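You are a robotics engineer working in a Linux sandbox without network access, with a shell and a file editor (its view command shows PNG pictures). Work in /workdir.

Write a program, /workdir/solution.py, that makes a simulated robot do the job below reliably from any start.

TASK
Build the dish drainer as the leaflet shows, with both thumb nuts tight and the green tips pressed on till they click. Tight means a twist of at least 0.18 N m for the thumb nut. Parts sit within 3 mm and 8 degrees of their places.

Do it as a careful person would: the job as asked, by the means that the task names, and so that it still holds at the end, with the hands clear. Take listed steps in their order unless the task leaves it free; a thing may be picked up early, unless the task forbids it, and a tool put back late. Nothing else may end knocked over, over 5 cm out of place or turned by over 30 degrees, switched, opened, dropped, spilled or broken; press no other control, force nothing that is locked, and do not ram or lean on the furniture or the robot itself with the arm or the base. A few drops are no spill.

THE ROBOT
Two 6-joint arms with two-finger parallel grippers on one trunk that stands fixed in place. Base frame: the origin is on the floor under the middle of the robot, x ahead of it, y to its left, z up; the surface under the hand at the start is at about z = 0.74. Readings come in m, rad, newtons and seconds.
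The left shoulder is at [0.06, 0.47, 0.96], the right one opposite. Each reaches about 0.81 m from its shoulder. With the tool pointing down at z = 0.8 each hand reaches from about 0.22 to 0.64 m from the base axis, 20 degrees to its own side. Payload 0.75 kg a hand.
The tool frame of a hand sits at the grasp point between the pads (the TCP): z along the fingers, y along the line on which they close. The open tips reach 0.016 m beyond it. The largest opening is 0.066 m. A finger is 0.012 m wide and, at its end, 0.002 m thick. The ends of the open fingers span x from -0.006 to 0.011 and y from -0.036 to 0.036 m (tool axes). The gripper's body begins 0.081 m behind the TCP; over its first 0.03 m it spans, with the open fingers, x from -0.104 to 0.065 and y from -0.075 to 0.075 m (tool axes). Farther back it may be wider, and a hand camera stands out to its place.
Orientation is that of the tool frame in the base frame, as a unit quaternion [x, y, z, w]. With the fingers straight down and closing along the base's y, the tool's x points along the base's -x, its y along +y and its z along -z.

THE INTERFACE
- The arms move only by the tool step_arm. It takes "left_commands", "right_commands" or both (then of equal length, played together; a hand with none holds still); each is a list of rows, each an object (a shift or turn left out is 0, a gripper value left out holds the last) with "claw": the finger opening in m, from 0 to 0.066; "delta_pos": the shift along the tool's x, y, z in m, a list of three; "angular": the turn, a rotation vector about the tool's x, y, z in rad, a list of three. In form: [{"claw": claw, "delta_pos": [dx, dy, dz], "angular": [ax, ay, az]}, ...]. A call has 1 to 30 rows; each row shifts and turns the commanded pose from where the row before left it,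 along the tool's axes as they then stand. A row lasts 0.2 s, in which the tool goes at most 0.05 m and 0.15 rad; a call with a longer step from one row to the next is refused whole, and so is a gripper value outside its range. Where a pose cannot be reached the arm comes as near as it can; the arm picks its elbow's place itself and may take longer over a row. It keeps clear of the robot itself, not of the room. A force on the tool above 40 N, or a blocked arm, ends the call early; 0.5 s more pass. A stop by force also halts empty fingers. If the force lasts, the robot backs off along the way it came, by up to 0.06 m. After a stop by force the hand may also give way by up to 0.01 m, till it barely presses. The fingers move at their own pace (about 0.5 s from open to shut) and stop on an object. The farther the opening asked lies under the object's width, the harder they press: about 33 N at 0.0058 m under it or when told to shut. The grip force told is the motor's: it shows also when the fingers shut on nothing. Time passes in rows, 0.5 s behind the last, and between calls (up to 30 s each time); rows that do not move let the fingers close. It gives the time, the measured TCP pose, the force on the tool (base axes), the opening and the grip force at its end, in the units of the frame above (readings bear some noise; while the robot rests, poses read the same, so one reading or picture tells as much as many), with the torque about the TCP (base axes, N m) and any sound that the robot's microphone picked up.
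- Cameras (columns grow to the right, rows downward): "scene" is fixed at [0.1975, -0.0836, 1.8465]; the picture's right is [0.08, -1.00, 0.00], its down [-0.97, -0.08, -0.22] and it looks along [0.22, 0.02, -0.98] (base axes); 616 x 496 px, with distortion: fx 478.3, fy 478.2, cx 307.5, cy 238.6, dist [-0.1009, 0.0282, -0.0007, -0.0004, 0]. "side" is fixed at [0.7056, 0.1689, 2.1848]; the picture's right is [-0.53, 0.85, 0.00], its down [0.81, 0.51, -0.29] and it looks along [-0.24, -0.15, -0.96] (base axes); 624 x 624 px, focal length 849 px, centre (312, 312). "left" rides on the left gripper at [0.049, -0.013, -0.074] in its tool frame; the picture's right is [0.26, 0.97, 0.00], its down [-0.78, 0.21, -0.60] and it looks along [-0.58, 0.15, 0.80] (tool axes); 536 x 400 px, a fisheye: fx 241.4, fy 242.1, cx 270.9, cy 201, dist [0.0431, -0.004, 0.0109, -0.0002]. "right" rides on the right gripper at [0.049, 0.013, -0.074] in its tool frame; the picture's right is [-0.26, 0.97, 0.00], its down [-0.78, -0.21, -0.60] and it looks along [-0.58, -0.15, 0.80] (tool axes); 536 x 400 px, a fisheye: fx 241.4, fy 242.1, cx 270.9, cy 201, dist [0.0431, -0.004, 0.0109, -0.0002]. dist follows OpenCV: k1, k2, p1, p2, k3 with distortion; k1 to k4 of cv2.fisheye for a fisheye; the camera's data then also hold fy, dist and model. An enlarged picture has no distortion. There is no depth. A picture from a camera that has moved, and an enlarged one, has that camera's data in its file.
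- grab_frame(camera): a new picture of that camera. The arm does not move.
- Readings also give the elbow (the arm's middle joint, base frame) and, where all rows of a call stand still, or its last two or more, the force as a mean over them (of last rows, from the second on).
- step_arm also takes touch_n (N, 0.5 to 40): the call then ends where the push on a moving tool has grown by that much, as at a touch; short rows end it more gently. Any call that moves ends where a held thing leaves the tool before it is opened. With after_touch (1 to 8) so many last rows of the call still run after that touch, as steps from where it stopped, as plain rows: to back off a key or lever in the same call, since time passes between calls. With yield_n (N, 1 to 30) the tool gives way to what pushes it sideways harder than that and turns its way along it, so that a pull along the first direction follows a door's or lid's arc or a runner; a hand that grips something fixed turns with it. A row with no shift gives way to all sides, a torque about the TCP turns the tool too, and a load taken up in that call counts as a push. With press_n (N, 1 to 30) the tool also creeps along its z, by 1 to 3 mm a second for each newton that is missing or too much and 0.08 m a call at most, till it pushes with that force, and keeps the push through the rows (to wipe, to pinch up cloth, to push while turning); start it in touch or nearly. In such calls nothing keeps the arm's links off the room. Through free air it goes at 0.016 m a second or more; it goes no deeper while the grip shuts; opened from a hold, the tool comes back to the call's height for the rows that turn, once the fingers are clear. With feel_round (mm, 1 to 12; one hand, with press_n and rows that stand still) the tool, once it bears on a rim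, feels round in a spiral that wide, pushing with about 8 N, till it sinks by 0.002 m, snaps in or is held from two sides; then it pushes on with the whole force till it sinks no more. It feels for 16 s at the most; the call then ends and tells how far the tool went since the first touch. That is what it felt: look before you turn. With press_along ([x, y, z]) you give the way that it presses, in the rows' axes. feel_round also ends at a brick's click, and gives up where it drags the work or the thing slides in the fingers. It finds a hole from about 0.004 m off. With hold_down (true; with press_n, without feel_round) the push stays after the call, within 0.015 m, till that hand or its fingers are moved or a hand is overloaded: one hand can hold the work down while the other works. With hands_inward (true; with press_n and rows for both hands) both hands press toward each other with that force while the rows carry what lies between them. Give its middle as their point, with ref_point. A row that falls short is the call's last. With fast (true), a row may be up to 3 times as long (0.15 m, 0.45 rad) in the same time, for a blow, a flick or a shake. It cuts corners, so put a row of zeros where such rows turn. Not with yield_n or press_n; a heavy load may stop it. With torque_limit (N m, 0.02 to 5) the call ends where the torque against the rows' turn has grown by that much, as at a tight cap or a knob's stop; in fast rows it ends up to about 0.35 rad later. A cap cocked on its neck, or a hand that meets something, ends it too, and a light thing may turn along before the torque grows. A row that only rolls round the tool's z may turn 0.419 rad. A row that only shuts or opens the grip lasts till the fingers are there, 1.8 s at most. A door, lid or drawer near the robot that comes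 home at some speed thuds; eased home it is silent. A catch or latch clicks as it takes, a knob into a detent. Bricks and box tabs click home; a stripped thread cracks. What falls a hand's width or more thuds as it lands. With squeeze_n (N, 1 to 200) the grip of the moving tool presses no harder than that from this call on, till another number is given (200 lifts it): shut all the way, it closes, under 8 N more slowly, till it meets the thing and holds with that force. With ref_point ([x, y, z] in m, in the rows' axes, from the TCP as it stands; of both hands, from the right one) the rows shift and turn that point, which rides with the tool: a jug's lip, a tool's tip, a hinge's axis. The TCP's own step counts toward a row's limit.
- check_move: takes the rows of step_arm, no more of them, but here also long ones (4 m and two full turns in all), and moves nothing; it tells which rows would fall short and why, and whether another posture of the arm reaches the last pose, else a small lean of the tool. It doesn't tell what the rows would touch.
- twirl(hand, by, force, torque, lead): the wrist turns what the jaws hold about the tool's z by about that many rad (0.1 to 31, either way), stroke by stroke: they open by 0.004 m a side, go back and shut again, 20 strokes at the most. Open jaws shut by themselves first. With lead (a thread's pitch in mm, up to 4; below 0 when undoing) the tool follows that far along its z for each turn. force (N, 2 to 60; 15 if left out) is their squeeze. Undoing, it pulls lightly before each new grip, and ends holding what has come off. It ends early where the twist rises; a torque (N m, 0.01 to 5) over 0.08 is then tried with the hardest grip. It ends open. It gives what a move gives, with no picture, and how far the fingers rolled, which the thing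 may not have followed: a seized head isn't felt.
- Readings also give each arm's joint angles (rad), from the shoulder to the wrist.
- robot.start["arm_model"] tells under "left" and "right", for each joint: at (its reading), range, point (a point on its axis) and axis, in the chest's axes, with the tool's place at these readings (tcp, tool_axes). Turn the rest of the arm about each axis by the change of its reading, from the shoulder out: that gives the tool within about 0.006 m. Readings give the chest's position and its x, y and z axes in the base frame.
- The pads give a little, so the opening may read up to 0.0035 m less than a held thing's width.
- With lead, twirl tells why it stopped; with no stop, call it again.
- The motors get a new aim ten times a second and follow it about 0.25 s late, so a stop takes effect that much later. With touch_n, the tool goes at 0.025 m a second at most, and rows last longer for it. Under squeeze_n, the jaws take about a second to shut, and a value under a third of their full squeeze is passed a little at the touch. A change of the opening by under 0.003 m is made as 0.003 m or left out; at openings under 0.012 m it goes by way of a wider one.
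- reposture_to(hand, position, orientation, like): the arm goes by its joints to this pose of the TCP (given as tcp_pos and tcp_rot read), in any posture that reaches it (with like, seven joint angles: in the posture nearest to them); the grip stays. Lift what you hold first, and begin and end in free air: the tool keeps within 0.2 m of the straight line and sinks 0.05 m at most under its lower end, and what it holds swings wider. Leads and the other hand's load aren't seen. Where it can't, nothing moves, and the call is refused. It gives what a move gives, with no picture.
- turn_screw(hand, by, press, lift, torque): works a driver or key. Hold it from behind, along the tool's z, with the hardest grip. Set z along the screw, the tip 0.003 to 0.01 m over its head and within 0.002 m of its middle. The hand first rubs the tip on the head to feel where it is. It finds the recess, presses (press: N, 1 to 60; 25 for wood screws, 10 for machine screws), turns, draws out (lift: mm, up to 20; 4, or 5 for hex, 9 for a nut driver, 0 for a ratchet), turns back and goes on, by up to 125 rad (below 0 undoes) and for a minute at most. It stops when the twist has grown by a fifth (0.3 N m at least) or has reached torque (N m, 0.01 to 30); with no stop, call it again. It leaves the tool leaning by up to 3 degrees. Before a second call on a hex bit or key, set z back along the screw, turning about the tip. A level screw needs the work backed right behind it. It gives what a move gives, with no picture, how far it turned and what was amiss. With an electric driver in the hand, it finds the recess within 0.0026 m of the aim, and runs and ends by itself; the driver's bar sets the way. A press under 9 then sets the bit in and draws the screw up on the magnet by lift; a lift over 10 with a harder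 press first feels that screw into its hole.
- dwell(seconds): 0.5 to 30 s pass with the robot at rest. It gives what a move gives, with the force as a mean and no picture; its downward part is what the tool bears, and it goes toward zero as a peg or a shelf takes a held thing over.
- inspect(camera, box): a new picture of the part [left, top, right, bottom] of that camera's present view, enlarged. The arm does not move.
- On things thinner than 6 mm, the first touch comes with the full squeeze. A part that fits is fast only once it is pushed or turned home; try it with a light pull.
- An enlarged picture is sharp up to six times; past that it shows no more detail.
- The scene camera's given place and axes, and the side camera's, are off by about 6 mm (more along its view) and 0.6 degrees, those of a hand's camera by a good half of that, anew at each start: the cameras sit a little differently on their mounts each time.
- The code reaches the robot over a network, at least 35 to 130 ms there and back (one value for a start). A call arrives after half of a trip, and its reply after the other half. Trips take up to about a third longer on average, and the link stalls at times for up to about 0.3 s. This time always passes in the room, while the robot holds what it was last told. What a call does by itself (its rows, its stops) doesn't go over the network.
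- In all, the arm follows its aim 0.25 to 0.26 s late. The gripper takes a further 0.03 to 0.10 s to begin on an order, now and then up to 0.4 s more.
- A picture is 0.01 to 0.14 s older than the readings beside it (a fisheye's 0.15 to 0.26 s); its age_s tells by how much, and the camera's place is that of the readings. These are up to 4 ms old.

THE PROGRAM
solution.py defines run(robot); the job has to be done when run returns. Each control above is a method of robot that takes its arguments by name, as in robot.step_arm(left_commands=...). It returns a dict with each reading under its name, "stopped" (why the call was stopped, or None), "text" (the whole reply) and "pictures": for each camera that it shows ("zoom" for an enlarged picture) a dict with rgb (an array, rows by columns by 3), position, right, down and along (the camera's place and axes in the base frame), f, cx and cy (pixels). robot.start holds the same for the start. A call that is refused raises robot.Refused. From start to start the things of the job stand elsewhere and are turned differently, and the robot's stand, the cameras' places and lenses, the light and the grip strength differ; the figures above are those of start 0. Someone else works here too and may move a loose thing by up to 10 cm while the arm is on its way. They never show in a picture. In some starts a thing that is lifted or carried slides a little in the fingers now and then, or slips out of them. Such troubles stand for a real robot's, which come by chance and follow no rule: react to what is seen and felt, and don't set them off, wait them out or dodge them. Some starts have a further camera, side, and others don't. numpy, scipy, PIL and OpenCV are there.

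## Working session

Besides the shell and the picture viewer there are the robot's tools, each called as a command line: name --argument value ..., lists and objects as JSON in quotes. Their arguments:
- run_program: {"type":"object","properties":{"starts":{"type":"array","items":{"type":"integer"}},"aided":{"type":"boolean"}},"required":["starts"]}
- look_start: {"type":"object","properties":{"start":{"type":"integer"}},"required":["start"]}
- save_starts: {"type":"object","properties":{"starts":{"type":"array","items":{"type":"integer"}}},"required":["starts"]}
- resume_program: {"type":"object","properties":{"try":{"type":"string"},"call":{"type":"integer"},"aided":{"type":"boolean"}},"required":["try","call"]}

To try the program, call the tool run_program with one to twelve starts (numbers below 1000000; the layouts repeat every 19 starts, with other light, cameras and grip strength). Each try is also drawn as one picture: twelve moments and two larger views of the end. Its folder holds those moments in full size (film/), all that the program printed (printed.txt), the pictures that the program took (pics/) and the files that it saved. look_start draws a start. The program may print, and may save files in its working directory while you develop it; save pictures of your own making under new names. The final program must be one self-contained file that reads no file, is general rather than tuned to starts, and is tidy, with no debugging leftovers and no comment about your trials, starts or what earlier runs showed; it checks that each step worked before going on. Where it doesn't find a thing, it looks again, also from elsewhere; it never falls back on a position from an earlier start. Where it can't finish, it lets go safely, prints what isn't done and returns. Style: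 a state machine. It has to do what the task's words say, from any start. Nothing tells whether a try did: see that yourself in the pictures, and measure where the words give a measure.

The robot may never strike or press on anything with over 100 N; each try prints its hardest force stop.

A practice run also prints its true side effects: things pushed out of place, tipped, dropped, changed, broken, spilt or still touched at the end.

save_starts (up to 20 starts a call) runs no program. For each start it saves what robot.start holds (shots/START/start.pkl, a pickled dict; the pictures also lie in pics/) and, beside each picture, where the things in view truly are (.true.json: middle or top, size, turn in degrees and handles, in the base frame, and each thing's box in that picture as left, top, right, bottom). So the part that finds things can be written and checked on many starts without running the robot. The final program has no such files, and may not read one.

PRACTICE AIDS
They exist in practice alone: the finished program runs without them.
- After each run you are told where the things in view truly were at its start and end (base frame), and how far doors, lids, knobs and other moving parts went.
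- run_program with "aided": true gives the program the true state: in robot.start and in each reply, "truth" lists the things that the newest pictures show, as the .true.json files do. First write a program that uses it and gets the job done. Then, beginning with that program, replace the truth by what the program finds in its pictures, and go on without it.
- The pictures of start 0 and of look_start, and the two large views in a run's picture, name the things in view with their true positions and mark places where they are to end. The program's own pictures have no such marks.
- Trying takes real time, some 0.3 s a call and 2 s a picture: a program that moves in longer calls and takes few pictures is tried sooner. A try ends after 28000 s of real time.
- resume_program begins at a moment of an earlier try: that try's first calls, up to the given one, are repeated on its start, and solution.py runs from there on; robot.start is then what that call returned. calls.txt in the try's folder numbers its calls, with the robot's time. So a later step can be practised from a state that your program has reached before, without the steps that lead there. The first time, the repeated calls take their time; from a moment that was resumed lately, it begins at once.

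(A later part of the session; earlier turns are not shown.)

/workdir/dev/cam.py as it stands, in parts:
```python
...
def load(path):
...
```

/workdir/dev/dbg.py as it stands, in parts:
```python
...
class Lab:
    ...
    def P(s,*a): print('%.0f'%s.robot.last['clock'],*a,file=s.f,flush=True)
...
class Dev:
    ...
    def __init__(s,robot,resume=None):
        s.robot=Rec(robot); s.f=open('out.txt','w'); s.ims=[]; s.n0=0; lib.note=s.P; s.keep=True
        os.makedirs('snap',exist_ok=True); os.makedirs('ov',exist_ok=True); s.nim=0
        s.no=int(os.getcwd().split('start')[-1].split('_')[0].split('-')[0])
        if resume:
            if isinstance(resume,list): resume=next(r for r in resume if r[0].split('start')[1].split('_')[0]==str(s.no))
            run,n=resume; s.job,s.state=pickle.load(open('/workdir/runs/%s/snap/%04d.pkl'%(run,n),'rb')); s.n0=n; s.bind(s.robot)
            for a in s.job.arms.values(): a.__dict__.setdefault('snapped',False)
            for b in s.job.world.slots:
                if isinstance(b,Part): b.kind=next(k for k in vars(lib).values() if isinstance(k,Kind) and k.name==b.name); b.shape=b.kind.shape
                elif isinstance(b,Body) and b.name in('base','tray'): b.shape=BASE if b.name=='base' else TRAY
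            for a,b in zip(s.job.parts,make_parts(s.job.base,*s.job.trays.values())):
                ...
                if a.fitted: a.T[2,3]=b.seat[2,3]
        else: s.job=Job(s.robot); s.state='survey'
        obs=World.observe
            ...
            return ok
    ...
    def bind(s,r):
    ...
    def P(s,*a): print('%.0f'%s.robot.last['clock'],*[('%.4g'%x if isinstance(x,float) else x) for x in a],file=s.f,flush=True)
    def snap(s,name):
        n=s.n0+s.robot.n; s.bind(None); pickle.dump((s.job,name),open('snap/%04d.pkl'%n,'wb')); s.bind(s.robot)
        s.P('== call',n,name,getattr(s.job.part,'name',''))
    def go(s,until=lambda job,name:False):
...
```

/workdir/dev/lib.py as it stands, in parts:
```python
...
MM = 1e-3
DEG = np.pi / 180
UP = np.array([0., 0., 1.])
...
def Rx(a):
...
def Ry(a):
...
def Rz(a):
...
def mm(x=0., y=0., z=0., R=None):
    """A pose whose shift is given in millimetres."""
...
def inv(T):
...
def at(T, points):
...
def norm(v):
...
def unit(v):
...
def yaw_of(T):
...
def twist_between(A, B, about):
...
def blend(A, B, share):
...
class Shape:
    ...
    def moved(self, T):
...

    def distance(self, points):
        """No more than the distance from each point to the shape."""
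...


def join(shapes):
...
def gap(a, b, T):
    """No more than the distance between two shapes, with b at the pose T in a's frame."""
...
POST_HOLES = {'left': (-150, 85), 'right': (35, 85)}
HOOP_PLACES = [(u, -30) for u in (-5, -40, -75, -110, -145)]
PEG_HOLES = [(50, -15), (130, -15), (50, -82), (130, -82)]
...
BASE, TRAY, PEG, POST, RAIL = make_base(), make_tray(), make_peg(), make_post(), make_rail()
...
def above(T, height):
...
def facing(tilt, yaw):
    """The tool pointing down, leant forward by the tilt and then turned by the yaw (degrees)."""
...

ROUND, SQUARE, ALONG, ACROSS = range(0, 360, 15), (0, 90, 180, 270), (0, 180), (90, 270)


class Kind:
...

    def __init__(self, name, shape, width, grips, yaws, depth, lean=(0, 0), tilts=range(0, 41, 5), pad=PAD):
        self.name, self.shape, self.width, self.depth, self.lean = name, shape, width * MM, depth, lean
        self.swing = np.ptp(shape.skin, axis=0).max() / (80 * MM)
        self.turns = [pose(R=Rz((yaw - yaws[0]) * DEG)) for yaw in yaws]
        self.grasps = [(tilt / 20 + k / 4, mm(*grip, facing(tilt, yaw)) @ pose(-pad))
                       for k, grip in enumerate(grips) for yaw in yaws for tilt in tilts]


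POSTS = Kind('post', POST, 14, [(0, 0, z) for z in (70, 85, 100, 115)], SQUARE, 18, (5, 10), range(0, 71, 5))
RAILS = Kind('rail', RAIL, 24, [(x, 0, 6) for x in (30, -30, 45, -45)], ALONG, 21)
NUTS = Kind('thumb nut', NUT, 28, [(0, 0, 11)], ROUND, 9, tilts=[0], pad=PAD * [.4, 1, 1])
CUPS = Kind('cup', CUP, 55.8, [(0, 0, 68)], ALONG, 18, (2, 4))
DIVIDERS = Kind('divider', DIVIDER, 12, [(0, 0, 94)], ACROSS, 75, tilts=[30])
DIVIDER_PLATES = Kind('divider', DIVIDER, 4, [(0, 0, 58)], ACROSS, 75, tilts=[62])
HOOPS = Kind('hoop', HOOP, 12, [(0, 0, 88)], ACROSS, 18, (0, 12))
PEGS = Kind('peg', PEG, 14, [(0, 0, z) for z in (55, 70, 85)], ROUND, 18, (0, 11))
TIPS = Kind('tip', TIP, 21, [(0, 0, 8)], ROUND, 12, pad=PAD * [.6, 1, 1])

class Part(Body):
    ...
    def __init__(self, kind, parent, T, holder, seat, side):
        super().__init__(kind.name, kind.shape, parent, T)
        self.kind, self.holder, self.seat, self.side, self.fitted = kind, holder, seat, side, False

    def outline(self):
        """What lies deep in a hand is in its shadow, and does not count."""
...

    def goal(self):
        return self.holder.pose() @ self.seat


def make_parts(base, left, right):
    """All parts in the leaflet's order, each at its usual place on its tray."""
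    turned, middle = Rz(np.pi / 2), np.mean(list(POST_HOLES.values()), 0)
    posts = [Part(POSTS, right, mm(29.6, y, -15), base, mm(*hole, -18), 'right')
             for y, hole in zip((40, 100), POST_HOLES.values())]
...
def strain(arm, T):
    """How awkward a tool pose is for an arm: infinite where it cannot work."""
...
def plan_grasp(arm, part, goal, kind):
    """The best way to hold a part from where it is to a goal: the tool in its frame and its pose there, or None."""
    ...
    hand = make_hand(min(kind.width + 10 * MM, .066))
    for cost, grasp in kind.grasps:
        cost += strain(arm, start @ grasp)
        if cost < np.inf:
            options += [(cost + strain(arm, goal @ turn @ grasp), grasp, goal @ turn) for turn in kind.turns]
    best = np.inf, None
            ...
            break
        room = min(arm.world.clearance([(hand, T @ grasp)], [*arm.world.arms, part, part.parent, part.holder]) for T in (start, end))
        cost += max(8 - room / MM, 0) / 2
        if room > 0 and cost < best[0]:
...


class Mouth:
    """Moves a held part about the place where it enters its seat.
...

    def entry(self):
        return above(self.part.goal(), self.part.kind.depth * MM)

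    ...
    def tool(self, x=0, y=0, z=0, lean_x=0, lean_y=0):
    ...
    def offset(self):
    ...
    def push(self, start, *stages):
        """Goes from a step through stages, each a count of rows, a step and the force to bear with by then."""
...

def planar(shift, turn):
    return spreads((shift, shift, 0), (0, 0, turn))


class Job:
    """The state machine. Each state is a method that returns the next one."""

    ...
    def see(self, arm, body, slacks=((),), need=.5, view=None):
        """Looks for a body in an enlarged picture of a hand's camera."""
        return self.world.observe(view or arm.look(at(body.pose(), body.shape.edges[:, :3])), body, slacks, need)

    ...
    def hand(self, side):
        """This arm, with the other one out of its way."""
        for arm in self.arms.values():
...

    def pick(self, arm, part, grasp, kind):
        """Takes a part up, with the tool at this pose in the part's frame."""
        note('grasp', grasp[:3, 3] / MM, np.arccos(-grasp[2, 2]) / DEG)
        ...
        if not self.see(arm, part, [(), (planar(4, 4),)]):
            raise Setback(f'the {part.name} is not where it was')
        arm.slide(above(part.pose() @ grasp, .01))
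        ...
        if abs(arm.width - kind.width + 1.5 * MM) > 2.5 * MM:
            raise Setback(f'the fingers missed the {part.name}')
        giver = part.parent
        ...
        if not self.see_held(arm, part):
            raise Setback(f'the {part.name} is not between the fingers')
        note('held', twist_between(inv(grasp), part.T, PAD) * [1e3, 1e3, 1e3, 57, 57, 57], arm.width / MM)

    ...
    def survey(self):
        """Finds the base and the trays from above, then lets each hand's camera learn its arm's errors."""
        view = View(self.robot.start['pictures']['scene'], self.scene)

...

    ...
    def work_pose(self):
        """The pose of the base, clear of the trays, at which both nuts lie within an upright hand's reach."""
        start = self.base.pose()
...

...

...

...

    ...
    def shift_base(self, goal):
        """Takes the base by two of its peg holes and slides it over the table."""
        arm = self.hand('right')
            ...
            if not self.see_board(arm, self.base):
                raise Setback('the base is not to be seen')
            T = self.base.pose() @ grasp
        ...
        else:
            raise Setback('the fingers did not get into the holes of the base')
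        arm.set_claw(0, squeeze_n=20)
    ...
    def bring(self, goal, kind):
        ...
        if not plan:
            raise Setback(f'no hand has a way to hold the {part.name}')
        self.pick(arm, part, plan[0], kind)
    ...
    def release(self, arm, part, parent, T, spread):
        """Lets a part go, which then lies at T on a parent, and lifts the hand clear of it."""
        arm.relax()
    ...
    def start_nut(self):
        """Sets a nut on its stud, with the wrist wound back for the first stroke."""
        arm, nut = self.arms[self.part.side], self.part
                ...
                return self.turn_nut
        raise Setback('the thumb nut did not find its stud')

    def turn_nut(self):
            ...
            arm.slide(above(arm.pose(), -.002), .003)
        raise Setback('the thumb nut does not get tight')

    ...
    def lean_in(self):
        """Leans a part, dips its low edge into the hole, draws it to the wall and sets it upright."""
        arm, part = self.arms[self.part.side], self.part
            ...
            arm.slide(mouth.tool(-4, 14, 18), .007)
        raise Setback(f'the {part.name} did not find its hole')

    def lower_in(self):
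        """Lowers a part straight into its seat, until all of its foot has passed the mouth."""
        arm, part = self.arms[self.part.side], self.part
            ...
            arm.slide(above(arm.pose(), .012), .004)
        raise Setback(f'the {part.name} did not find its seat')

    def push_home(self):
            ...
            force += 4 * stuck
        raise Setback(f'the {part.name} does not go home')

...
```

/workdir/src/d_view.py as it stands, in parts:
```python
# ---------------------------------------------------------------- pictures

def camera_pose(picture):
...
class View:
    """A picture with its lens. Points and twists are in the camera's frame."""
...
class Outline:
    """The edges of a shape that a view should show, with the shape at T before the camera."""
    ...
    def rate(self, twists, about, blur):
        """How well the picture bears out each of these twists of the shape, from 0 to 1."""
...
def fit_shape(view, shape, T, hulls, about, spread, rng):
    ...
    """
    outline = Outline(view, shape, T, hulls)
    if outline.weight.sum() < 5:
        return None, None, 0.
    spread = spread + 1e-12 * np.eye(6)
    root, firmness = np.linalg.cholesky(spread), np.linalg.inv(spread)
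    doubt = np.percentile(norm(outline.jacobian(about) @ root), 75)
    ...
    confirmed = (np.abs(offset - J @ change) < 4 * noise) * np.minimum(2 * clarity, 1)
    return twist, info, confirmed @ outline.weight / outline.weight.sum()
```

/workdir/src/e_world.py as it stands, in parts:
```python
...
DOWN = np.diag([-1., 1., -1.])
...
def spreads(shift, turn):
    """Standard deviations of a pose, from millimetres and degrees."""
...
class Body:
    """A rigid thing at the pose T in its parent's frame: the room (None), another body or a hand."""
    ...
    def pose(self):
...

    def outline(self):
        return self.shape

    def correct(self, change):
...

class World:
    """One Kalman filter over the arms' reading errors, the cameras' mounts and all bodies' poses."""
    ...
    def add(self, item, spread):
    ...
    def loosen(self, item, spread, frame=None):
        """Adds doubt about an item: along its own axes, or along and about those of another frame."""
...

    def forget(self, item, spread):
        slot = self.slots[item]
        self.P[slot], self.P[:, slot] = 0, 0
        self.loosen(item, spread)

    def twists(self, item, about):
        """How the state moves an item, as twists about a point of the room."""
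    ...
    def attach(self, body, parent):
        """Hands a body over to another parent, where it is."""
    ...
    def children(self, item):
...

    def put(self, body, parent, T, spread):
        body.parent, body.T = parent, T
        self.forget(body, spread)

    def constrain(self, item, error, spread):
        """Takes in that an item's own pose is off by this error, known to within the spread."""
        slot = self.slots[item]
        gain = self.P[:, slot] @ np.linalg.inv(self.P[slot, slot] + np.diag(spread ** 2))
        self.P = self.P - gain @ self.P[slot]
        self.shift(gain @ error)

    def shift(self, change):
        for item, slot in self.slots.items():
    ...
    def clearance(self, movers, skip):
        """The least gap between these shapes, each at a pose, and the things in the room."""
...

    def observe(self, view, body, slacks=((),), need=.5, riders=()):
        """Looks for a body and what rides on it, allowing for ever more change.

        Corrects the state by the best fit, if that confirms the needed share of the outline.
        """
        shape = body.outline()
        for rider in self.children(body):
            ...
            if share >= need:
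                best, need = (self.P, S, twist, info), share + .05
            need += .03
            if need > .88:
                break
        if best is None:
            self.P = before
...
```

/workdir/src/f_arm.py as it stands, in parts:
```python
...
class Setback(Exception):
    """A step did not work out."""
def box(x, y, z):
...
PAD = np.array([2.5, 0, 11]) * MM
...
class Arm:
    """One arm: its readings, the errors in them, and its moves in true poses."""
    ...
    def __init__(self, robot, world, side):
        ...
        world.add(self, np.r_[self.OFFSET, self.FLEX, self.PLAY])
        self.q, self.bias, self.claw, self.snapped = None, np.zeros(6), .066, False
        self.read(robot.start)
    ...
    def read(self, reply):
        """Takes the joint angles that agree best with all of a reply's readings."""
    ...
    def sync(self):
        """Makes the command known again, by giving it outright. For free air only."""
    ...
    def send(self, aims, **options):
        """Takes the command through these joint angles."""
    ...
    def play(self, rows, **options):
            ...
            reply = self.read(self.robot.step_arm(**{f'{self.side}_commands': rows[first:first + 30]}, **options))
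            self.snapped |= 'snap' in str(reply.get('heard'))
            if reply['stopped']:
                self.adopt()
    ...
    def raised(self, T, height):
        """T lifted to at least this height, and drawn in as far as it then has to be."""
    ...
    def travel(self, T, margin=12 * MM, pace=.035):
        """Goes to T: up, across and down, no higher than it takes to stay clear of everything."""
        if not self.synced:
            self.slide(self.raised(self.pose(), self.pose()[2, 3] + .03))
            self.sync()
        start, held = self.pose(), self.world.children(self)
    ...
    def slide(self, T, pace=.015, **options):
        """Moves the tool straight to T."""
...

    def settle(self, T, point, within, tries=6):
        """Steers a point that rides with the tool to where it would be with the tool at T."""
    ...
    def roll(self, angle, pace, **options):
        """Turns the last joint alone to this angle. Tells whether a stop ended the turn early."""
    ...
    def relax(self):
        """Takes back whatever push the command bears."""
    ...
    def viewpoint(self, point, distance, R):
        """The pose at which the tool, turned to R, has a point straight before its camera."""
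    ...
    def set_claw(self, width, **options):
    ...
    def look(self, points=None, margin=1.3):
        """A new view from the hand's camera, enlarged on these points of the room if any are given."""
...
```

View /workdir/pics/m.png

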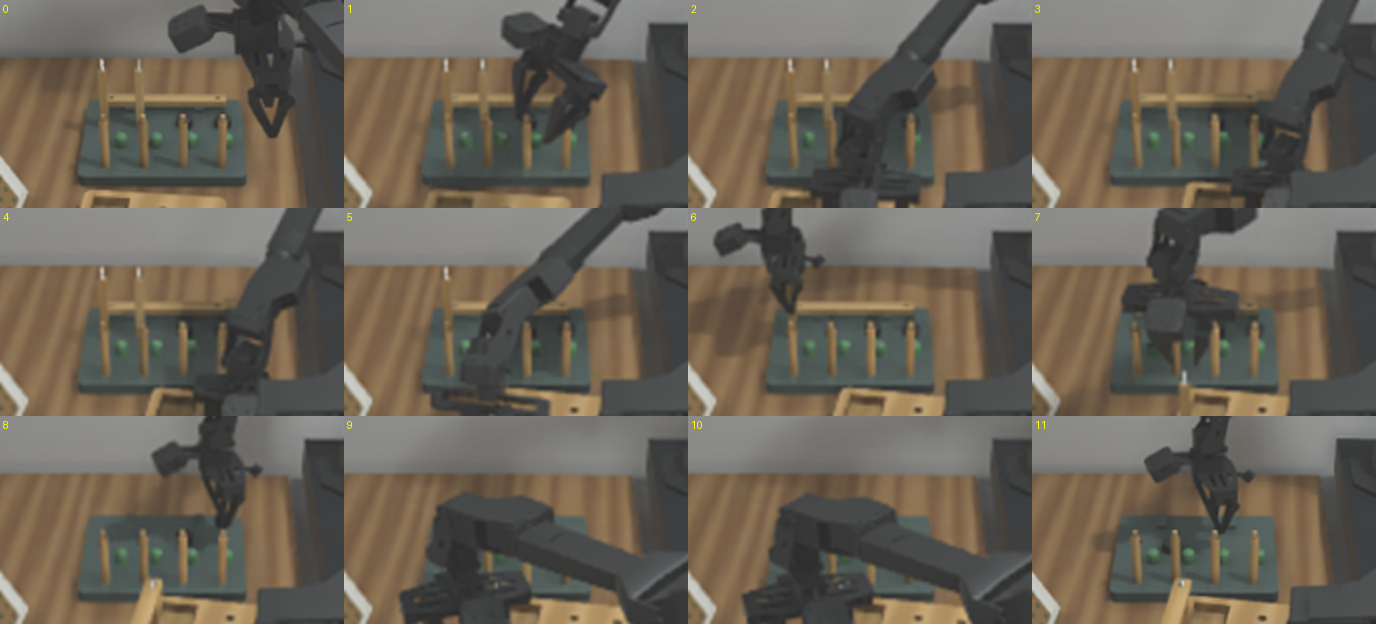

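```bash
cd /workdir; cp -r src /workdir/dev/src_030; python3 - <<'E'
def edit(path,*pairs):
    s=open(path).read()
    for a,b in pairs:
        assert s.count(a)==1,(path,s.count(a),a)
        s=s.replace(a,b)
    open(path,'w').write(s)
edit('src/d_view.py',
('''    outline = Outline(view, shape, T, hulls)
    if outline.weight.sum() < 5:
        return None, None, 0.
    spread''','''    outline = Outline(view, shape, T, hulls)
    expected = outline.weight.sum()
    if expected < 5:
        return None, None, 0.
    spread'''),
("confirmed @ outline.weight / outline.weight.sum()","confirmed @ outline.weight / max(outline.weight.sum(), .9 * expected)"))
edit('src/e_world.py',
('''    def constrain(self, item, error, spread):
        """Takes in that an item's own pose is off by this error, known to within the spread."""
        slot = self.slots[item]
        gain = self.P[:, slot] @ np.linalg.inv(self.P[slot, slot] + np.diag(spread ** 2))
        self.P = self.P - gain @ self.P[slot]
        self.shift(gain @ error)

''',''),
('''    def put(self, body, parent, T, spread):
        body.parent, body.T = parent, T
        self.forget(body, spread)
''','''    def put(self, body, parent, T, spread, frame=None):
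        """Places a body anew, and forgets what was known of it."""
        body.parent, body.T = parent, T
        self.P[self.slots[body]], self.P[:, self.slots[body]] = 0, 0
        self.loosen(body, spread, frame)
'''),
('''    def forget(self, item, spread):
        slot = self.slots[item]
        self.P[slot], self.P[:, slot] = 0, 0
        self.loosen(item, spread)

''',''),
("need=.5, riders=()):","need=.5, margin=.07, riders=()):"),
('''        Corrects the state by the best fit, if that confirms the needed share of the outline.
''','''        Corrects the state by the best fit, if that confirms the needed share of the outline.
        A fit that takes more change has to be better by the margin.
'''),
('''                best, need = (self.P, S, twist, info), share + .05
            need += .03
            if need > .88:
                break
''','''                best, need = (self.P, S, twist, info), share + margin
            elif best and need > .7:
                break
            if need > .88:
                break
            need = max(need, .55)
'''),
('''    def outline(self):
        return self.shape
''','''    def middle(self):
        return at(self.pose(), self.shape.middle())

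    def outline(self):
        return self.shape
'''),
('''class World:''','''def planar(shift, turn):
    return spreads((shift, shift, 0), (0, 0, turn))


class World:'''))
edit('src/b_shapes.py',
('''    def distance(self, points):''','''    def middle(self):
        return (self.skin.min(0) + self.skin.max(0)) / 2

    def distance(self, points):'''))
edit('src/g_kinds.py',
('''ROUND, SQUARE, ALONG, ACROSS = range(0, 360, 15), (0, 90, 180, 270), (0, 180), (90, 270)
''','''ROUND, SQUARE, ALONG, ACROSS = range(0, 360, 15), (0, 90, 180, 270), (0, 180), (90, 270)
UPRIGHT, ON_SIDE, ON_FACE, UPSIDE_DOWN = np.eye(3), Ry(np.pi / 2), Rx(np.pi / 2), Rx(np.pi)
'''),
('''    def __init__(self, name, shape, width, grips, yaws, depth, lean=(0, 0), tilts=range(0, 41, 5), pad=PAD):
        self.name, self.shape, self.width, self.depth, self.lean = name, shape, width * MM, depth, lean
''','''    def __init__(self, name, shape, width, grips, yaws, depth, rests, lean=(0, 0), tilts=range(0, 41, 5), pad=PAD):
        self.name, self.shape, self.width, self.depth, self.lean = name, shape, width * MM, depth, lean
        self.rests = rests
'''),
('''                       for k, grip in enumerate(grips) for yaw in yaws for tilt in tilts]
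''','''                       for k, grip in enumerate(grips) for yaw in yaws for tilt in tilts]

    def resting_poses(self, step):
        """The ways in which the part can lie over the origin, no farther apart than the step."""
        for R in self.rests:
            shape = self.shape.moved(pose(R=R))
            T = pose(-np.r_[shape.middle()[:2], shape.skin[:, 2].min()], R)
            period = 2 * np.pi / (len(self.turns) if abs(R[2, 2]) > .9 else 1)
            for yaw in np.arange(0, period, 2 * step / np.ptp(shape.skin[:, :2], axis=0).max()):
                yield pose(R=Rz(yaw)) @ T
'''),
("SQUARE, 18, (5, 10), range(0, 71, 5))","SQUARE, 18, [UPRIGHT, ON_SIDE],\n             (5, 10), range(0, 71, 5))"),
("ALONG, 21)","ALONG, 21, [UPRIGHT])"),
("ROUND, 9, tilts=[0]","ROUND, 9, [UPRIGHT], tilts=[0]"),
("ALONG, 18, (2, 4))","ALONG, 18, [UPRIGHT], (2, 4))"),
("ACROSS, 75, tilts=[30])","ACROSS, 75, [Ry(87.4 * DEG)], tilts=[30])"),
("ACROSS, 75, tilts=[62])","ACROSS, 75, [], tilts=[62])"),
("ACROSS, 18, (0, 12))","ACROSS, 18, [Ry(88.6 * DEG)], (0, 12))"),
("ROUND, 18, (0, 11))","ROUND, 18, [UPRIGHT, ON_SIDE], (0, 11), range(0, 61, 10))"),
("ROUND, 12, pad","ROUND, 12, [UPRIGHT], pad"),
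('''    def goal(self):
        return self.holder.pose() @ self.seat
''','''    def goal(self):
        return self.holder.pose() @ self.seat

    def misfit(self):
        """How far the part's middle is from its place, and by what angle its axis is off."""
        error = inv(self.goal()) @ self.pose()
        return norm(at(error, self.shape.middle()) - self.shape.middle()), np.arccos(min(error[2, 2], 1))
'''),
("seat, side, False\n","seat, side, False\n        self.snapped = False\n"),
('''    for cost, grasp in kind.grasps:
        cost += strain(arm, start @ grasp)
        if cost < np.inf:
''','''    floor = -np.inf if part.parent in arm.world.arms else at(start, part.shape.skin)[:, 2].min() - MM
    for cost, grasp in kind.grasps:
        cost += strain(arm, start @ grasp) if at(start @ grasp, hand.skin)[:, 2].min() > floor else np.inf
        if cost < np.inf:
'''),
('''        room = min(arm.world.clearance([(hand, T @ grasp)], [*arm.world.arms, part, part.parent, part.holder]) for T in (start, end))
''','''        skip = [*arm.world.arms, part, part.parent, part.holder]
        room = min(arm.world.clearance([(hand, T @ grasp)], skip) for T in (start, end))
'''),
('''    def entry(self):''','''    @classmethod
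    def roomiest(cls, arm, part, *steps):
        """The side from which these steps keep the widest gap."""
        return max((cls(arm, part, side) for side in (1, -1)),
                   key=lambda mouth: min(.012, *(mouth.room(*step) for step in steps)))

    def entry(self):'''))
edit('src/f_arm.py',
("            self.snapped |= 'snap' in str(reply.get('heard'))\n","            for part in self.world.children(self):\n                part.snapped |= 'snap' in str(reply.get('heard'))\n"),
("self.q, self.bias, self.claw, self.snapped = None, np.zeros(6), .066, False","self.q, self.bias, self.claw = None, np.zeros(6), .066"),
("            for part in self.world.children(self):\n                part.snapped |= 'snap' in str(reply.get('heard'))\n","            self.heard += str(reply.get('heard', ''))\n"),
("self.q, self.bias, self.claw = None, np.zeros(6), .066","self.q, self.bias, self.claw, self.heard = None, np.zeros(6), .066, ''"),
('''    def settle(self''','''    def lift(self, height):
        self.slide(self.raised(self.pose(), self.pose()[2, 3] + height), .007)

    def settle(self'''),
("            self.slide(self.raised(self.pose(), self.pose()[2, 3] + .03))\n","            self.lift(.03)\n"))
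E
cat > src/h_job.py <<'E'
# ---------------------------------------------------------------- the job

TABLE = .74
STROKE = 2.6        # half of the wrist's turn in one stroke on a nut
PATIENCE = 7        # setbacks that one part may cause


class Job:
    """The state machine. Each state is a method that returns the next one."""

    def __init__(self, robot):
        self.robot, self.world = robot, World()
        self.arms = {side: Arm(robot, self.world, side) for side in ('left', 'right')}
        self.world.arms = list(self.arms.values())
        self.overview = robot.start['pictures']['scene']
        self.scene = self.world.add(Body('scene', None, None, camera_pose(self.overview)), spreads((6, 6, 9), .6))
        self.table, self.base, left, right = (
            self.world.add(Body(name, shape, None, mm(z=TABLE / MM)), np.zeros(6)) for name, shape in
            (('table', box((150, 900), (-800, 800), (-40, 0))), ('base', BASE), ('tray', TRAY), ('tray', TRAY)))
        self.trays = {'left': left, 'right': right}
        self.parts = [self.world.add(part, spreads((1.5, 1.5, .2), (1, 1, 2)))
                      for part in make_parts(self.base, left, right)]
        self.part = self.home = self.work = self.relay = None
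        self.setbacks = self.shifts = self.strokes = 0

    def step(self, state):
        try:
            return state()
        except (Setback, self.robot.Refused, np.linalg.LinAlgError) as trouble:
            print(f'Setback in {state.__name__}: {trouble}')
            note('SETBACK', state.__name__, trouble)
            self.setbacks += 1
            if state in (self.give_up, self.finish):
                return self.finish if state == self.give_up else None
            return self.recover if self.setbacks <= PATIENCE else self.give_up

    # ---- seeing

    def see(self, arm, body, slacks=((),), need=.5, view=None, margin=.07):
        """Looks for a body in an enlarged picture of a hand's camera."""
        view = view or arm.look(at(body.pose(), body.shape.edges[:, :3]))
        return self.world.observe(view, body, slacks, need, margin)

    def see_board(self, arm, board, view=None):
        slacks = [()] + [(planar(*s),) for s in ((3, 1), (12, 4), (50, 12))]
        return self.world.observe(view or arm.look(), board, slacks, riders=self.world.children(board))

    def see_base(self, arm, view=None):
        if not self.see_board(arm, self.base, view):
            raise Setback('the base is not to be seen')

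    def see_resting(self, arm, part):
        return self.see(arm, part, [(), (planar(4, 4), pose(part.middle()))], .45)

    def see_held(self, arm, part, view=None, carried=False):
        """Finds how a part lies between the fingers. A touch swings it; on the way it may slide, mostly down."""
        grip = arm.pose() @ pose(PAD)
        slacks = [(spreads((s, .1, s), (.3, 1.5 * s * part.kind.swing, .3)), grip) for s in (.6, 3, 8)]
        if carried:
            self.world.loosen(part, spreads((0, 0, 2), 0), pose(grip[:3, 3]))
        return self.see(arm, part, slacks if carried else slacks[:1], .42, view, margin=.2)

    def see_holder(self, arm, part):
        """Finds how the part on which another one goes leans in its own seat."""
        holder = part.holder
        slacks = [(spreads(.2, (lean, lean, .5)), holder.pose() @ mm(z=9)) for lean in (.7, 3)]
        if holder is not self.base and not self.see(arm, holder, slacks, .42):
            raise Setback(f'the {holder.name} is not to be seen')

    def sightings(self, view, part, centre, reach=.14, step=4 * MM):
        """Where a part may lie near a point, judged by this view: supports and poses, the likeliest first."""
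        ticks = np.arange(-reach, reach, step)
        spots = np.stack(np.meshgrid(centre[0] + ticks, centre[1] + ticks, [TABLE]), -1).reshape(-1, 3)
        supports = np.full(len(spots), self.table)
        for board in (self.base, *self.trays.values()):
            over = board.shape.distance(at(inv(board.pose()), spots + 10 * MM * UP)) < 0
            spots[over, 2], supports[over] = board.pose()[2, 3], board
        free = np.all([other.shape.distance(at(inv(other.pose()), spots + 8 * MM * UP)) > 4 * MM
                       for other in self.parts if other is not part], 0)
        spots, supports, camera = spots[free], supports[free], inv(view.camera.pose())
        twists = np.pad((spots - centre) @ camera[:3, :3].T, ((0, 0), (0, 3)))
        found = []
        for T in part.kind.resting_poses(step):
            outline = Outline(view, part.shape, camera @ pose(centre) @ T, [])
            scores = outline.rate(twists, np.zeros(3), 1.5)
            found += [(scores[k], supports[k], pose(spots[k]) @ T) for k in np.argsort(-scores)[:40]]
        found.sort(key=lambda sighting: -sighting[0])
        while found:
            score, support, T = found[0]
            note('sighting', score, support.name, T[:3, 3] / MM, T[:3, 2])
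            yield support, T
            found = [other for other in found if norm(at(other[2], part.shape.skin[::20])
                                                      - at(T, part.shape.skin[::20])).mean() > 10 * MM]

    # ---- moving

    def park(self, arm):
        arm.travel(pose((.31, .45 * arm.sign, 1.03), DOWN))

    def hand(self, side):
        """This arm, with the other one out of its way."""
        for arm in self.arms.values():
            if arm.side != side and arm.pose()[1, 3] * arm.sign < .3:
                self.park(arm)
        return self.arms[side]

    def pick(self, arm, part, grasp, kind):
        """Takes a part up, with the tool at this pose in the part's frame."""
        note('grasp', grasp[:3, 3] / MM, np.arccos(-grasp[2, 2]) / DEG)
        arm.claw = min(kind.width + 14 * MM, .066)
        top = at(part.pose(), part.shape.skin)[:, 2].max() - (part.pose() @ grasp)[2, 3]
        arm.travel(above(part.pose() @ grasp, top + .03))
        if not self.see_resting(arm, part):
            raise Setback(f'the {part.name} is not where it was')
        arm.slide(above(part.pose() @ grasp, .01))
        arm.slide(part.pose() @ grasp, .005)
        note('at', twist_between(part.pose() @ grasp, arm.pose(), arm.pose()[:3, 3]) * [1e3, 1e3, 1e3, 57, 57, 57])
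        giver = part.parent
        self.grip(arm, part, kind)
        if giver in self.world.arms:
            giver.set_claw(.026)
            giver.slide(pose(unit(giver.pose()[:3, 2] * [-1, -1, 0]) * .07) @ giver.pose(), .01)
            self.park(giver)
        else:
            arm.lift(.035)
        self.world.loosen(part, spreads((.7, 1.5, .7), (kind.swing, kind.swing, 2)), arm.pose() @ pose(PAD))
        if not self.see_held(arm, part, carried=True):
            raise Setback(f'the {part.name} is not between the fingers')
        note('held', twist_between(inv(grasp), part.T, PAD) * [1e3, 1e3, 1e3, 57, 57, 57], arm.width / MM, arm.grip)

    def grip(self, arm, part, kind):
        arm.set_claw(0)
        if abs(arm.width - kind.width + 1.5 * MM) > 2.5 * MM:
            raise Setback(f'the fingers missed the {part.name}')
        self.world.attach(part, arm)
        arm.heard = ''

    def release(self, arm, part, parent, T, spread):
        """Lets a part go, which then lies at T on a parent, and lifts the hand clear of it."""
        arm.relax()
        self.world.put(part, parent, T, spread)
        arm.set_claw(min(arm.width + 17 * MM, .066))
        arm.lift(at(part.pose(), part.shape.skin)[:, 2].max() + .03 - arm.pose()[2, 3])

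    def sight(self, mouth, aside):
        """Measures where the foot of a held part is and, in the same picture if it is held aside, its seat."""
        arm, part = mouth.arm, mouth.part
        foot = part.shape.skin[part.shape.skin[:, 2] < 25 * MM]
        view = arm.look(np.vstack([at(mouth.entry(), foot), at(part.pose(), foot)]))
        if aside:
            self.see(arm, self.base, [(planar(.5, .1),)], .7, view)
        self.see_held(arm, part, view, carried=aside)

    def work_pose(self):
        """The pose of the base, clear of the trays, at which both nuts lie within an upright hand's reach."""
        start = self.base.pose()
        border = BASE.edges[norm(BASE.edges[:, :2] / [.17, .11]) > .99, :3]
        border = border[np.abs(border[:, :2] / [.17, .11]).max(1) > .95]

        def room(T):
            return min((np.abs(at(inv(tray.pose()) @ T, border)[:, :2]) - [.115, .135]).max(1).min()
                       for tray in self.trays.values())

        def beyond(T, side, place, reach):
            return max(norm((at(T, np.r_[place, 0] * MM) - self.arms[side].shoulder)[:2]) - reach, 0)

        def cost(T):
            shift = twist_between(start, T, start[:3, 3])
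            return (10 * sum(beyond(T, side, hole, .558) for side, hole in POST_HOLES.items())
                    + 2 * beyond(T, 'left', HOOP_PLACES[0], .56) + np.abs(shift) @ [1, .3, 0, 0, 0, .05])

        poses = [pose((x, start[1, 3] + y, start[2, 3]), Rz(yaw * DEG)) for x in np.arange(.35, .46, .01)
                 for y in np.arange(-.05, .051, .005) for yaw in range(-104, -80, 2)]
        now = room(start) - 2 * MM
        return next((T for T in sorted(poses, key=cost)
                     if all(room(blend(start, T, s)) > min(now + .01 * s, .015) for s in (1, .75, .5, .25))), start)

    def base_goal(self):
        """The base is drawn near for the work, and goes back before the pegs fill the holes it is held by."""
        return self.home if self.part.kind is PEGS else self.work

    # ---- states: getting ready

    def survey(self):
        """Finds the base and the trays from above, then lets each hand's camera learn its arm's errors."""
        view, anywhere = View(self.overview, self.scene), spreads((60, 60, .3), (.02, .02, 7))
        self.world.put(self.base, None, mm(450, 0, 765, Rz(-np.pi / 2)), anywhere)
        for side, tray in self.trays.items():
            self.world.put(tray, None, mm(450, 320 * self.arms[side].sign, 760, Rz(-np.pi / 2)), anywhere)
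        self.world.observe(view, self.base, need=.3)
        for tray in self.trays.values():
            tray.T[1, 3] += self.base.T[1, 3]
            self.world.observe(view, tray, need=.3, riders=self.world.children(tray))
        self.world.loosen(self.base, planar(4, .5))
        for arm in self.arms.values():
            arm.sync()
        for side, tray in self.trays.items():
            arm, seen = self.hand(side), 0
            for x, y, distance, tilt, yaw in ((20, 60, 200, 25, -30), (0, 100, 170, 0, 50),
                                              (0, 80, 170, 15, -80), (0, 30, 150, 35, -45)):
                R = facing(tilt, yaw * arm.sign)
                T = pose(self.base.T[:3, 3] + np.array([x, y * arm.sign, 0]) * MM - R[:, 2] * distance * MM, R)
                arm.travel(arm.raised(T, 0))
                seen += self.see_board(arm, self.base)
            arm.travel(arm.raised(arm.viewpoint(tray.T[:3, 3], .32, facing(-5, 0)), 0))
            if seen < 3 or not self.see_board(arm, tray):
                raise Setback(f'the {side} hand does not find the base and its tray')
        self.home, self.work = self.base.pose(), self.work_pose()
        return self.choose

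    def choose(self):
        """Takes the next step of the leaflet."""
        part = next((part for part in self.parts if not part.fitted), None)
        if part is not self.part:
            self.part, self.setbacks, self.shifts, self.strokes = part, 0, 0, 0
        if part is None:
            return self.finish
        off = twist_between(self.base.pose(), self.base_goal(), self.base.T[:3, 3]) * [1, 1, 0, 0, 0, .15]
        holes_free = not any(other.fitted and other.kind is PEGS for other in self.parts)
        return self.shift_base if holes_free and self.shifts < 3 and norm(off) > 14 * MM else self.fetch

    def shift_base(self):
        """Takes the base by two of its peg holes and slides it over the table."""
        arm, self.shifts = self.hand('right'), self.shifts + 1
        grasp = mm(*np.mean(PEG_HOLES[::2], 0), -5, facing(0, 180)) @ mm(-2.5, 0, -16.3)
        arm.claw = .0635
        for attempt in range(5):
            arm.travel(above(self.base.pose() @ grasp, .04), margin=6 * MM if attempt else 12 * MM)
            self.see_base(arm)
            T = self.base.pose() @ grasp
            if norm((T - arm.pose())[:2, 3]) > 12 * MM:
                continue
            arm.slide(above(T, .009), .008)
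            arm.settle(above(T, .009), at(T, PAD), 1.2 * MM, 3)
            arm.slide(above(T, -.002), .003)
            note('pins', twist_between(T, arm.pose(), T[:3, 3])[:3] / MM, arm.force)
            if arm.pose()[2, 3] < T[2, 3] + 2 * MM:
                return self.drag_base
            arm.lift(.03)
        raise Setback('the fingers did not get into the holes of the base')

    def drag_base(self):
        arm, goal = self.arms['right'], self.base_goal()
        arm.set_claw(0, squeeze_n=20)
        start, end = arm.pose(), goal @ inv(self.base.pose()) @ arm.pose()
        self.world.attach(self.base, arm)
        try:
            end[2, 3], scale = start[2, 3], np.array([1, 1, 0, 0, 0, .15])
            way = twist_between(start, end, start[:3, 3]) * scale
            for _ in range(30):
                left = twist_between(arm.pose(), end, start[:3, 3]) * scale @ unit(way)
                path = arm.path([blend(start, end, np.clip(1 - (left - .015) / norm(way), 0, 1))])
                note('left', left / MM, arm.force, arm.width, (arm.aim - arm.q) * 1e3)
                if left < 5 * MM or path is None:
                    break
                aim = arm.q + np.clip(arm.aim + .8 * (path[0] - arm.q) - arm.q, -.12, .12)
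                arm.send([(arm.aim + aim) / 2, aim])
            arm.relax()
        finally:
            T = self.base.pose()
            self.world.put(self.base, None, pose((*T[:2, 3], goal[2, 3]), Rz(yaw_of(T))),
                           spreads((4, 4, .3), (.02, .02, 2)))
            arm.set_claw(.0635, squeeze_n=200)
        arm.lift(.04)
        self.see_base(arm)
        note('base', twist_between(goal, self.base.pose(), goal[:3, 3]) * [1e3, 1e3, 1e3, 57, 57, 57])
        return self.choose

    # ---- states: bringing a part

    def fetch(self):
        """Takes the part with the hand that fits it or, if that cannot, with the other one."""
        part = self.part
        plan = plan_grasp(self.arms[part.side], part, part.goal(), part.kind)
        if plan:
            part.seat = inv(part.holder.pose()) @ plan[1]
            self.pick(self.hand(part.side), part, plan[0], part.kind)
            return self.carry
        arm = self.hand('left' if part.side == 'right' else 'right')
        if part.kind is DIVIDERS:
            goal, kind = mm(310, 10, 820), DIVIDER_PLATES
        else:
            spots = (self.base.pose() @ mm(u, -40) for u in range(-100, 100, 5))
            goal, kind = min(spots, key=lambda T: abs(T[1, 3])), part.kind
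        plan = plan_grasp(arm, part, goal, kind)
        if not plan:
            raise Setback(f'no hand has a way to hold the {part.name}')
        self.relay = plan[1]
        self.pick(arm, part, plan[0], kind)
        return self.carry

    def carry(self):
        part = self.part
        if part.parent.side != part.side:
            return self.hand_over if part.kind is DIVIDERS else self.stand
        return self.start_nut if part.kind is NUTS else self.lean_in if any(part.kind.lean) else self.lower_in

    def stand(self):
        """Stands a part on the base, where both hands reach it."""
        part, arm, spot = self.part, self.part.parent, inv(self.base.pose()) @ self.relay
        arm.travel(above(self.relay, .02) @ inv(part.T))
        view = arm.look()
        self.see_base(arm, view)
        self.see_held(arm, part, view, carried=True)
        arm.slide(above(self.base.pose() @ spot, -.002) @ inv(part.T), .003)
        note('set', twist_between(spot, inv(self.base.pose()) @ part.pose(), spot[:3, 3]) * [1e3, 1e3, 1e3, 57, 57, 57])
        self.release(arm, part, self.base, spot, spreads((2, 2, .2), (.2, .2, 3)))
        return self.fetch

    def hand_over(self):
        """Holds out a part that cannot stand, and takes it with the hand that fits it."""
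        part, giver, arm = self.part, self.part.parent, self.arms[self.part.side]
        giver.travel(above(self.relay, .02) @ inv(part.T))
        self.see_held(giver, part, carried=True)
        plan = plan_grasp(arm, part, part.goal(), part.kind)
        if not plan:
            raise Setback(f'the {arm.side} hand has no way to take the {part.name}')
        part.seat = inv(part.holder.pose()) @ plan[1]
        self.pick(arm, part, plan[0], part.kind)
        return self.carry

    # ---- states: fitting a part

    def lean_in(self):
        """Leans a part, dips its low edge into the hole, draws it to the wall and sets it upright."""
        arm, part, lean = self.part.parent, self.part, self.part.kind.lean
        mouth = Mouth.roomiest(arm, part, (0, 5, 0, *lean), (-4, 14, 18))
        arm.travel(mouth.tool(-4, 14, 18))
        self.see_base(arm)
        for attempt in range(6):
            self.sight(mouth, aside=True)
            x = self.world.rng.normal(-.6, .15 * min(attempt + 2 * self.setbacks, 4))
            short, wall = (x - .12 * lean[0], -2), (x + .4, .3, -2.2, *lean)
            arm.slide(mouth.tool(*short, 7, *lean), .005)
            self.sight(mouth, aside=False)
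            note('hover', mouth.offset())
            mouth.push((*short, 7, *lean), (4, (*short, -1.2, *lean), (0, 0, 0)),
                       (2, (*short, -1.4, *lean), (0, 0, -1.5)))
            note('down', mouth.offset())
            mouth.push((*short, -1.4, *lean), (5, wall, (0, 2.5, -1.5)), (1, wall, (0, 2.5, -1.5)))
            note('drag', mouth.offset())
            mouth.push(wall, (4, (0, 0, -3.5, 0, 0), (0, 1, -3)), (3, (0, 0, -7, 0, 0), (0, 0, -3)))
            self.sight(mouth, aside=False)
            note('right', mouth.offset(), attempt)
            if mouth.offset()[2] < -4:
                return self.push_home
            arm.relax()
            arm.slide(above(arm.pose(), .012), .004)
            arm.slide(mouth.tool(-4, 14, 18), .007)
        raise Setback(f'the {part.name} did not find its hole')

    def approach(self):
        """Brings the held part beside its seat, and measures both."""
        arm, part = self.part.parent, self.part
        mouth = Mouth.roomiest(arm, part, (0, 23, 17))
        arm.travel(mouth.tool(0, 23, 17))
        self.see_base(arm)
        self.see_holder(arm, part)
        self.see_held(arm, part, carried=True)
        return arm, part, mouth

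    def lower_in(self):
        """Lowers a part straight into its seat, until all of its foot has passed the mouth."""
        arm, part, mouth = self.approach()
        foot = part.shape.skin[part.shape.skin[:, 2] < MM]
        for attempt in range(6):
            x, y = self.world.rng.normal(size=2) * .2 * min(attempt + 2 * self.setbacks, 5)
            arm.slide(mouth.tool(x, y, 7), .005)
            self.see_held(arm, part)
            note('hover', mouth.offset(), twist_between(mouth.entry(), part.pose(), UP)[3:] / DEG)
            mouth.push((x, y, 7, 0, 0), (6, (x, y, -6, 0, 0), (0, 0, 0)))
            self.see_held(arm, part)
            note('down', mouth.offset(), attempt)
            if at(inv(mouth.entry()) @ part.pose(), foot)[:, 2].max() < -2 * MM:
                return self.push_home
            arm.slide(above(arm.pose(), .012), .004)
        raise Setback(f'the {part.name} did not find its seat')

    def push_home(self):
        """Pushes a part down in short steps, harder where it sticks, until it sits or, if a tip, clicks."""
        arm, part = self.part.parent, self.part
        mouth, force, depth = Mouth(arm, part), 3, part.kind.depth
        while force < (32 if part.kind is TIPS else 16) and mouth.offset()[2] > -depth - 4:
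            before = mouth.offset()[2]
            mouth.push((0, 0, before, 0, 0), (4, (0, 0, max(before - 9, -depth), 0, 0), (0, 0, -force)))
            part.snapped = 'snap' in arm.heard
            self.see_held(arm, part)
            note('home', force, mouth.offset(), arm.force)
            stuck, left = mouth.offset()[2] > before - 1, mouth.offset()[2] + depth
            if part.snapped if part.kind is TIPS else left < (.6 * force if stuck else .8):
                return self.let_go
            force += 4 * stuck
        raise Setback(f'the {part.name} does not go home')

    def start_nut(self):
        """Sets a nut on its stud, with the wrist wound back for the first stroke."""
        arm, nut, mouth = self.approach()
        arm.slide(mouth.tool(0, 0, 12))
        nut.seat = nut.seat @ pose(R=Rz(arm.q[5] + STROKE))
        arm.roll(-STROKE, .4)
        for attempt in range(6):
            x, y = self.world.rng.normal(size=2) * .5 * attempt
            arm.slide(mouth.tool(x, y, 6), .005)
            self.see_held(arm, nut)
            mouth.push((x, y, 6, 0, 0), (6, (x, y, -5, 0, 0), (0, 0, -1)))
            note('on', mouth.offset(), attempt)
            if mouth.offset()[2] < -2.2:
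                return self.turn_nut
        raise Setback('the thumb nut did not find its stud')

    def turn_nut(self):
        """One stroke on a nut. Where the twist rises, it is tightened slowly."""
        arm, nut = self.part.parent, self.part
        height, self.strokes = (nut.pose() - nut.goal())[2, 3], self.strokes + 1
        stopped = arm.roll(STROKE, .3 if height > 3 * MM else .12, torque_limit=.14)
        note('stroke', height / MM, (nut.pose() - nut.goal())[:3, 3] / MM, arm.q[5], arm.width / MM, bool(stopped))
        if stopped and arm.roll(min(arm.q[5] + 1, 2.95), .035, torque_limit=.28):
            note('tight', (nut.pose() - nut.goal())[:3, 3] / MM, arm.q[5], arm.width / MM)
            return self.let_go
        arm.relax()
        self.leave_on_stud(nut)
        if self.strokes > 14:
            raise Setback('the thumb nut does not get tight')
        return self.regrip_nut

    def leave_on_stud(self, nut):
        height = (inv(nut.holder.pose()) @ nut.pose())[2, 3]
        self.world.put(nut, nut.holder, pose(UP * height), spreads((2, 2, .7), 1))

    def regrip_nut(self):
        """Winds the open hand back, and takes the nut anew."""
        arm, nut = self.arms[self.part.side], self.part

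        def grasp():
            T = pose(nut.pose()[:3, 3] + 11 * MM * UP, Rz(yaw_of(arm.pose())) @ Rx(np.pi))
            return T @ pose(-PAD * [.6, 1, 1])

        arm.set_claw(.046)
        if norm((grasp() - arm.pose())[:3, 3]) > 15 * MM:
            arm.travel(above(grasp(), .035))
        arm.roll(-STROKE, .4)
        if not self.see(arm, nut, need=.4):
            raise Setback('the thumb nut is not to be seen on its stud')
        note('regrip', nut.T[:3, 3] / MM, twist_between(grasp(), arm.pose(), grasp()[:3, 3])[:3] / MM)
        arm.slide(grasp(), .003)
        self.grip(arm, nut, NUTS)
        arm.slide(above(arm.pose(), -.002), .003)
        return self.turn_nut

    def let_go(self):
        part = self.part
        self.release(part.parent, part, part.holder, part.seat, spreads((.6, .6, 2), 1))
        return self.check

    def check(self):
        """Sees that the part sits in its place."""
        arm, part = self.arms[self.part.side], self.part
        self.see_base(arm)
        if not self.see(arm, part, [(), (spreads((1, 1, 4), (5, 5, 2)),)], .45, margin=.12):
            raise Setback(f'the {part.name} is not to be seen in its place')
        note('seated', twist_between(part.seat, part.T, part.seat[:3, 3]) * [1e3, 1e3, 1e3, 57, 57, 57])
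        shift, lean = part.misfit()
        if not part.snapped and (shift > (4.5 if part.kind is NUTS else 2.8) * MM or lean > 6 * DEG):
            raise Setback(f'the {part.name} is {shift / MM:.1f} mm and {lean / DEG:.0f} degrees off its place')
        part.fitted = True
        return self.choose

    # ---- states: after a setback

    def recover(self):
        """Backs both hands off, and goes on from where the part is now."""
        part = self.part
        if part and part.parent in self.world.arms:
            arm = part.parent
            if part.kind is NUTS and part.misfit()[0] < 9 * MM:
                self.leave_on_stud(part)
            elif arm.width < 1.2 * MM:
                self.world.attach(part, self.table)
        for arm in self.arms.values():
            arm.relax()
            if arm.claw == 0 and not self.world.children(arm):
                arm.set_claw(min(max(arm.width + 14 * MM, .03), .066))
            if arm.pose()[2, 3] < .96:
                arm.lift(.04)
        if part is None:
            for arm in self.arms.values():
                self.park(arm)
            self.overview = self.robot.grab_frame(camera='scene')['pictures']['scene']
            return self.survey
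        if part.parent not in self.world.arms:
            return self.search
        self.see_held(part.parent, part, carried=True)
        return self.carry

    def search(self):
        """Looks for the part where it was last, then round about, then over the whole table."""
        part = self.part
        last = part.middle()
        places = [np.array([x, y, .76]) for x in (.33, .55) for y in np.linspace(-.5, .5, 5)]
        places.sort(key=lambda place: norm(place - last))
        for place, yaw in [(last, 0), (last, 45)] + [(place, 0) for place in places]:
            side = part.side if abs(place[1]) < .1 else 'left' if place[1] > 0 else 'right'
            arm, centre = self.hand(side), np.r_[place[:2], .76]
            arm.travel(arm.raised(arm.viewpoint(centre, .3, facing(-5, -yaw * arm.sign)), 0))
            view = arm.look()
            for board in (self.base, *self.trays.values()):
                if norm(board.middle() - centre) < .25:
                    self.see_board(arm, board, view)
            if place is last and self.see(arm, part, [(), (spreads(3, 4),)], .55):
                if part.parent is part.holder and (part.snapped or part.kind is NUTS):
                    return self.check if part.snapped else self.regrip_nut
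                return self.choose
            if self.spot(arm, view, centre):
                return self.choose
        self.setbacks = PATIENCE
        raise Setback(f'the {part.name} is nowhere to be seen')

    def spot(self, arm, view, centre):
        """Takes a close look at the likeliest sightings of the part. Tells whether one was right."""
        part = self.part
        parent, before = part.parent, part.T
        for support, T in itertools.islice(self.sightings(view, part, centre), 5):
            self.world.put(part, support, inv(support.pose()) @ T, spreads((3, 3, 1.5), (1, 1, 5)),
                           pose(at(T, part.shape.middle())))
            if self.see(arm, part, need=.62):
                return True
        self.world.put(part, parent, before, spreads(2, 2))
        return False

    # ---- states: the end

    def give_up(self):
        """Sets down what a hand still holds, on the freest spot nearby."""
        for arm in self.arms.values():
            for part in self.world.children(arm):
                T = pose(UP * (TABLE + .03 - at(part.pose(), part.shape.skin)[:, 2].min())) @ arm.pose()
                spots = [pose((x, y, 0)) @ T for x in np.arange(-.16, .05, .02) for y in np.arange(-.2, .21, .02)]
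                spots = [P for P in spots if P[0, 3] > .27 and strain(arm, P) < np.inf]
                arm.travel(max(spots, default=T, key=lambda P: self.world.clearance(
                    [(part.shape, above(P, .015) @ part.T), (arm.shape, above(P, .015))], [arm, part])))
                arm.slide(above(arm.pose(), -.032), .004)
                self.release(arm, part, self.table, inv(self.table.T) @ part.pose(), spreads(5, 5))
        return self.finish

    def finish(self):
        """Takes the hands clear."""
        for arm in self.arms.values():
            if arm.claw == 0:
                arm.set_claw(.066)
            self.park(arm)


def run(robot):
    job = Job(robot)
    state = job.survey
    while state:
        state = job.step(state)
    missing = [part.name for part in job.parts if not part.fitted]
    print('Not fitted: ' + ', '.join(missing) if missing else 'The dish drainer is built.')


def note(*words):
    pass
E
python3 - <<'E'
s=open('/workdir/dev/dbg.py').read()
i=s.index("            for a in s.job.arms.values(): a.__dict__"); j=s.index("        else: s.job=Job")
s=s[:i]+s[j:]
s=s.replace("s.job,s.state=pickle.load(open('/workdir/runs/%s/snap/%04d.pkl'%(run,n),'rb'))","s.job,s.state=load_snap(run,n)")
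s=s.replace("s.bind(None); pickle.dump((s.job,name),open('snap/%04d.pkl'%n,'wb')); s.bind(s.robot)","s.bind(None); save_snap((s.job,name),'snap/%04d.pkl'%n); s.bind(s.robot)")
s=s.replace("        s.P('== call',n,name,getattr(s.job.part,'name',''))","        s.P('== call',n,name,getattr(s.job.part,'name',''))")
s+='''
class SnapOut(pickle.Pickler):
    def persistent_id(s,o):
        if isinstance(o,(Shape,Kind)):
            for k,v in vars(lib).items():
                if v is o: return k
        if isinstance(o,np.ndarray) and o.ndim==3 and o.size>100000: return 'NONE'
class SnapIn(pickle.Unpickler):
    def persistent_load(s,k): return getattr(lib,k,None)
def save_snap(o,path):
    with open(path,'wb') as f: SnapOut(f).dump(o)
def load_snap(run,n): return SnapIn(open('/workdir/runs/%s/snap/%04d.pkl'%(run,n),'rb')).load()
'''
open('/workdir/dev/dbg.py','w').write(s)
E
dev/build.sh; python3 -m pyflakes dev/lib.py 2>&1 | head
```

```text
built 1630 lines, import 0.7s
python3.13: No module named pyflakes
```

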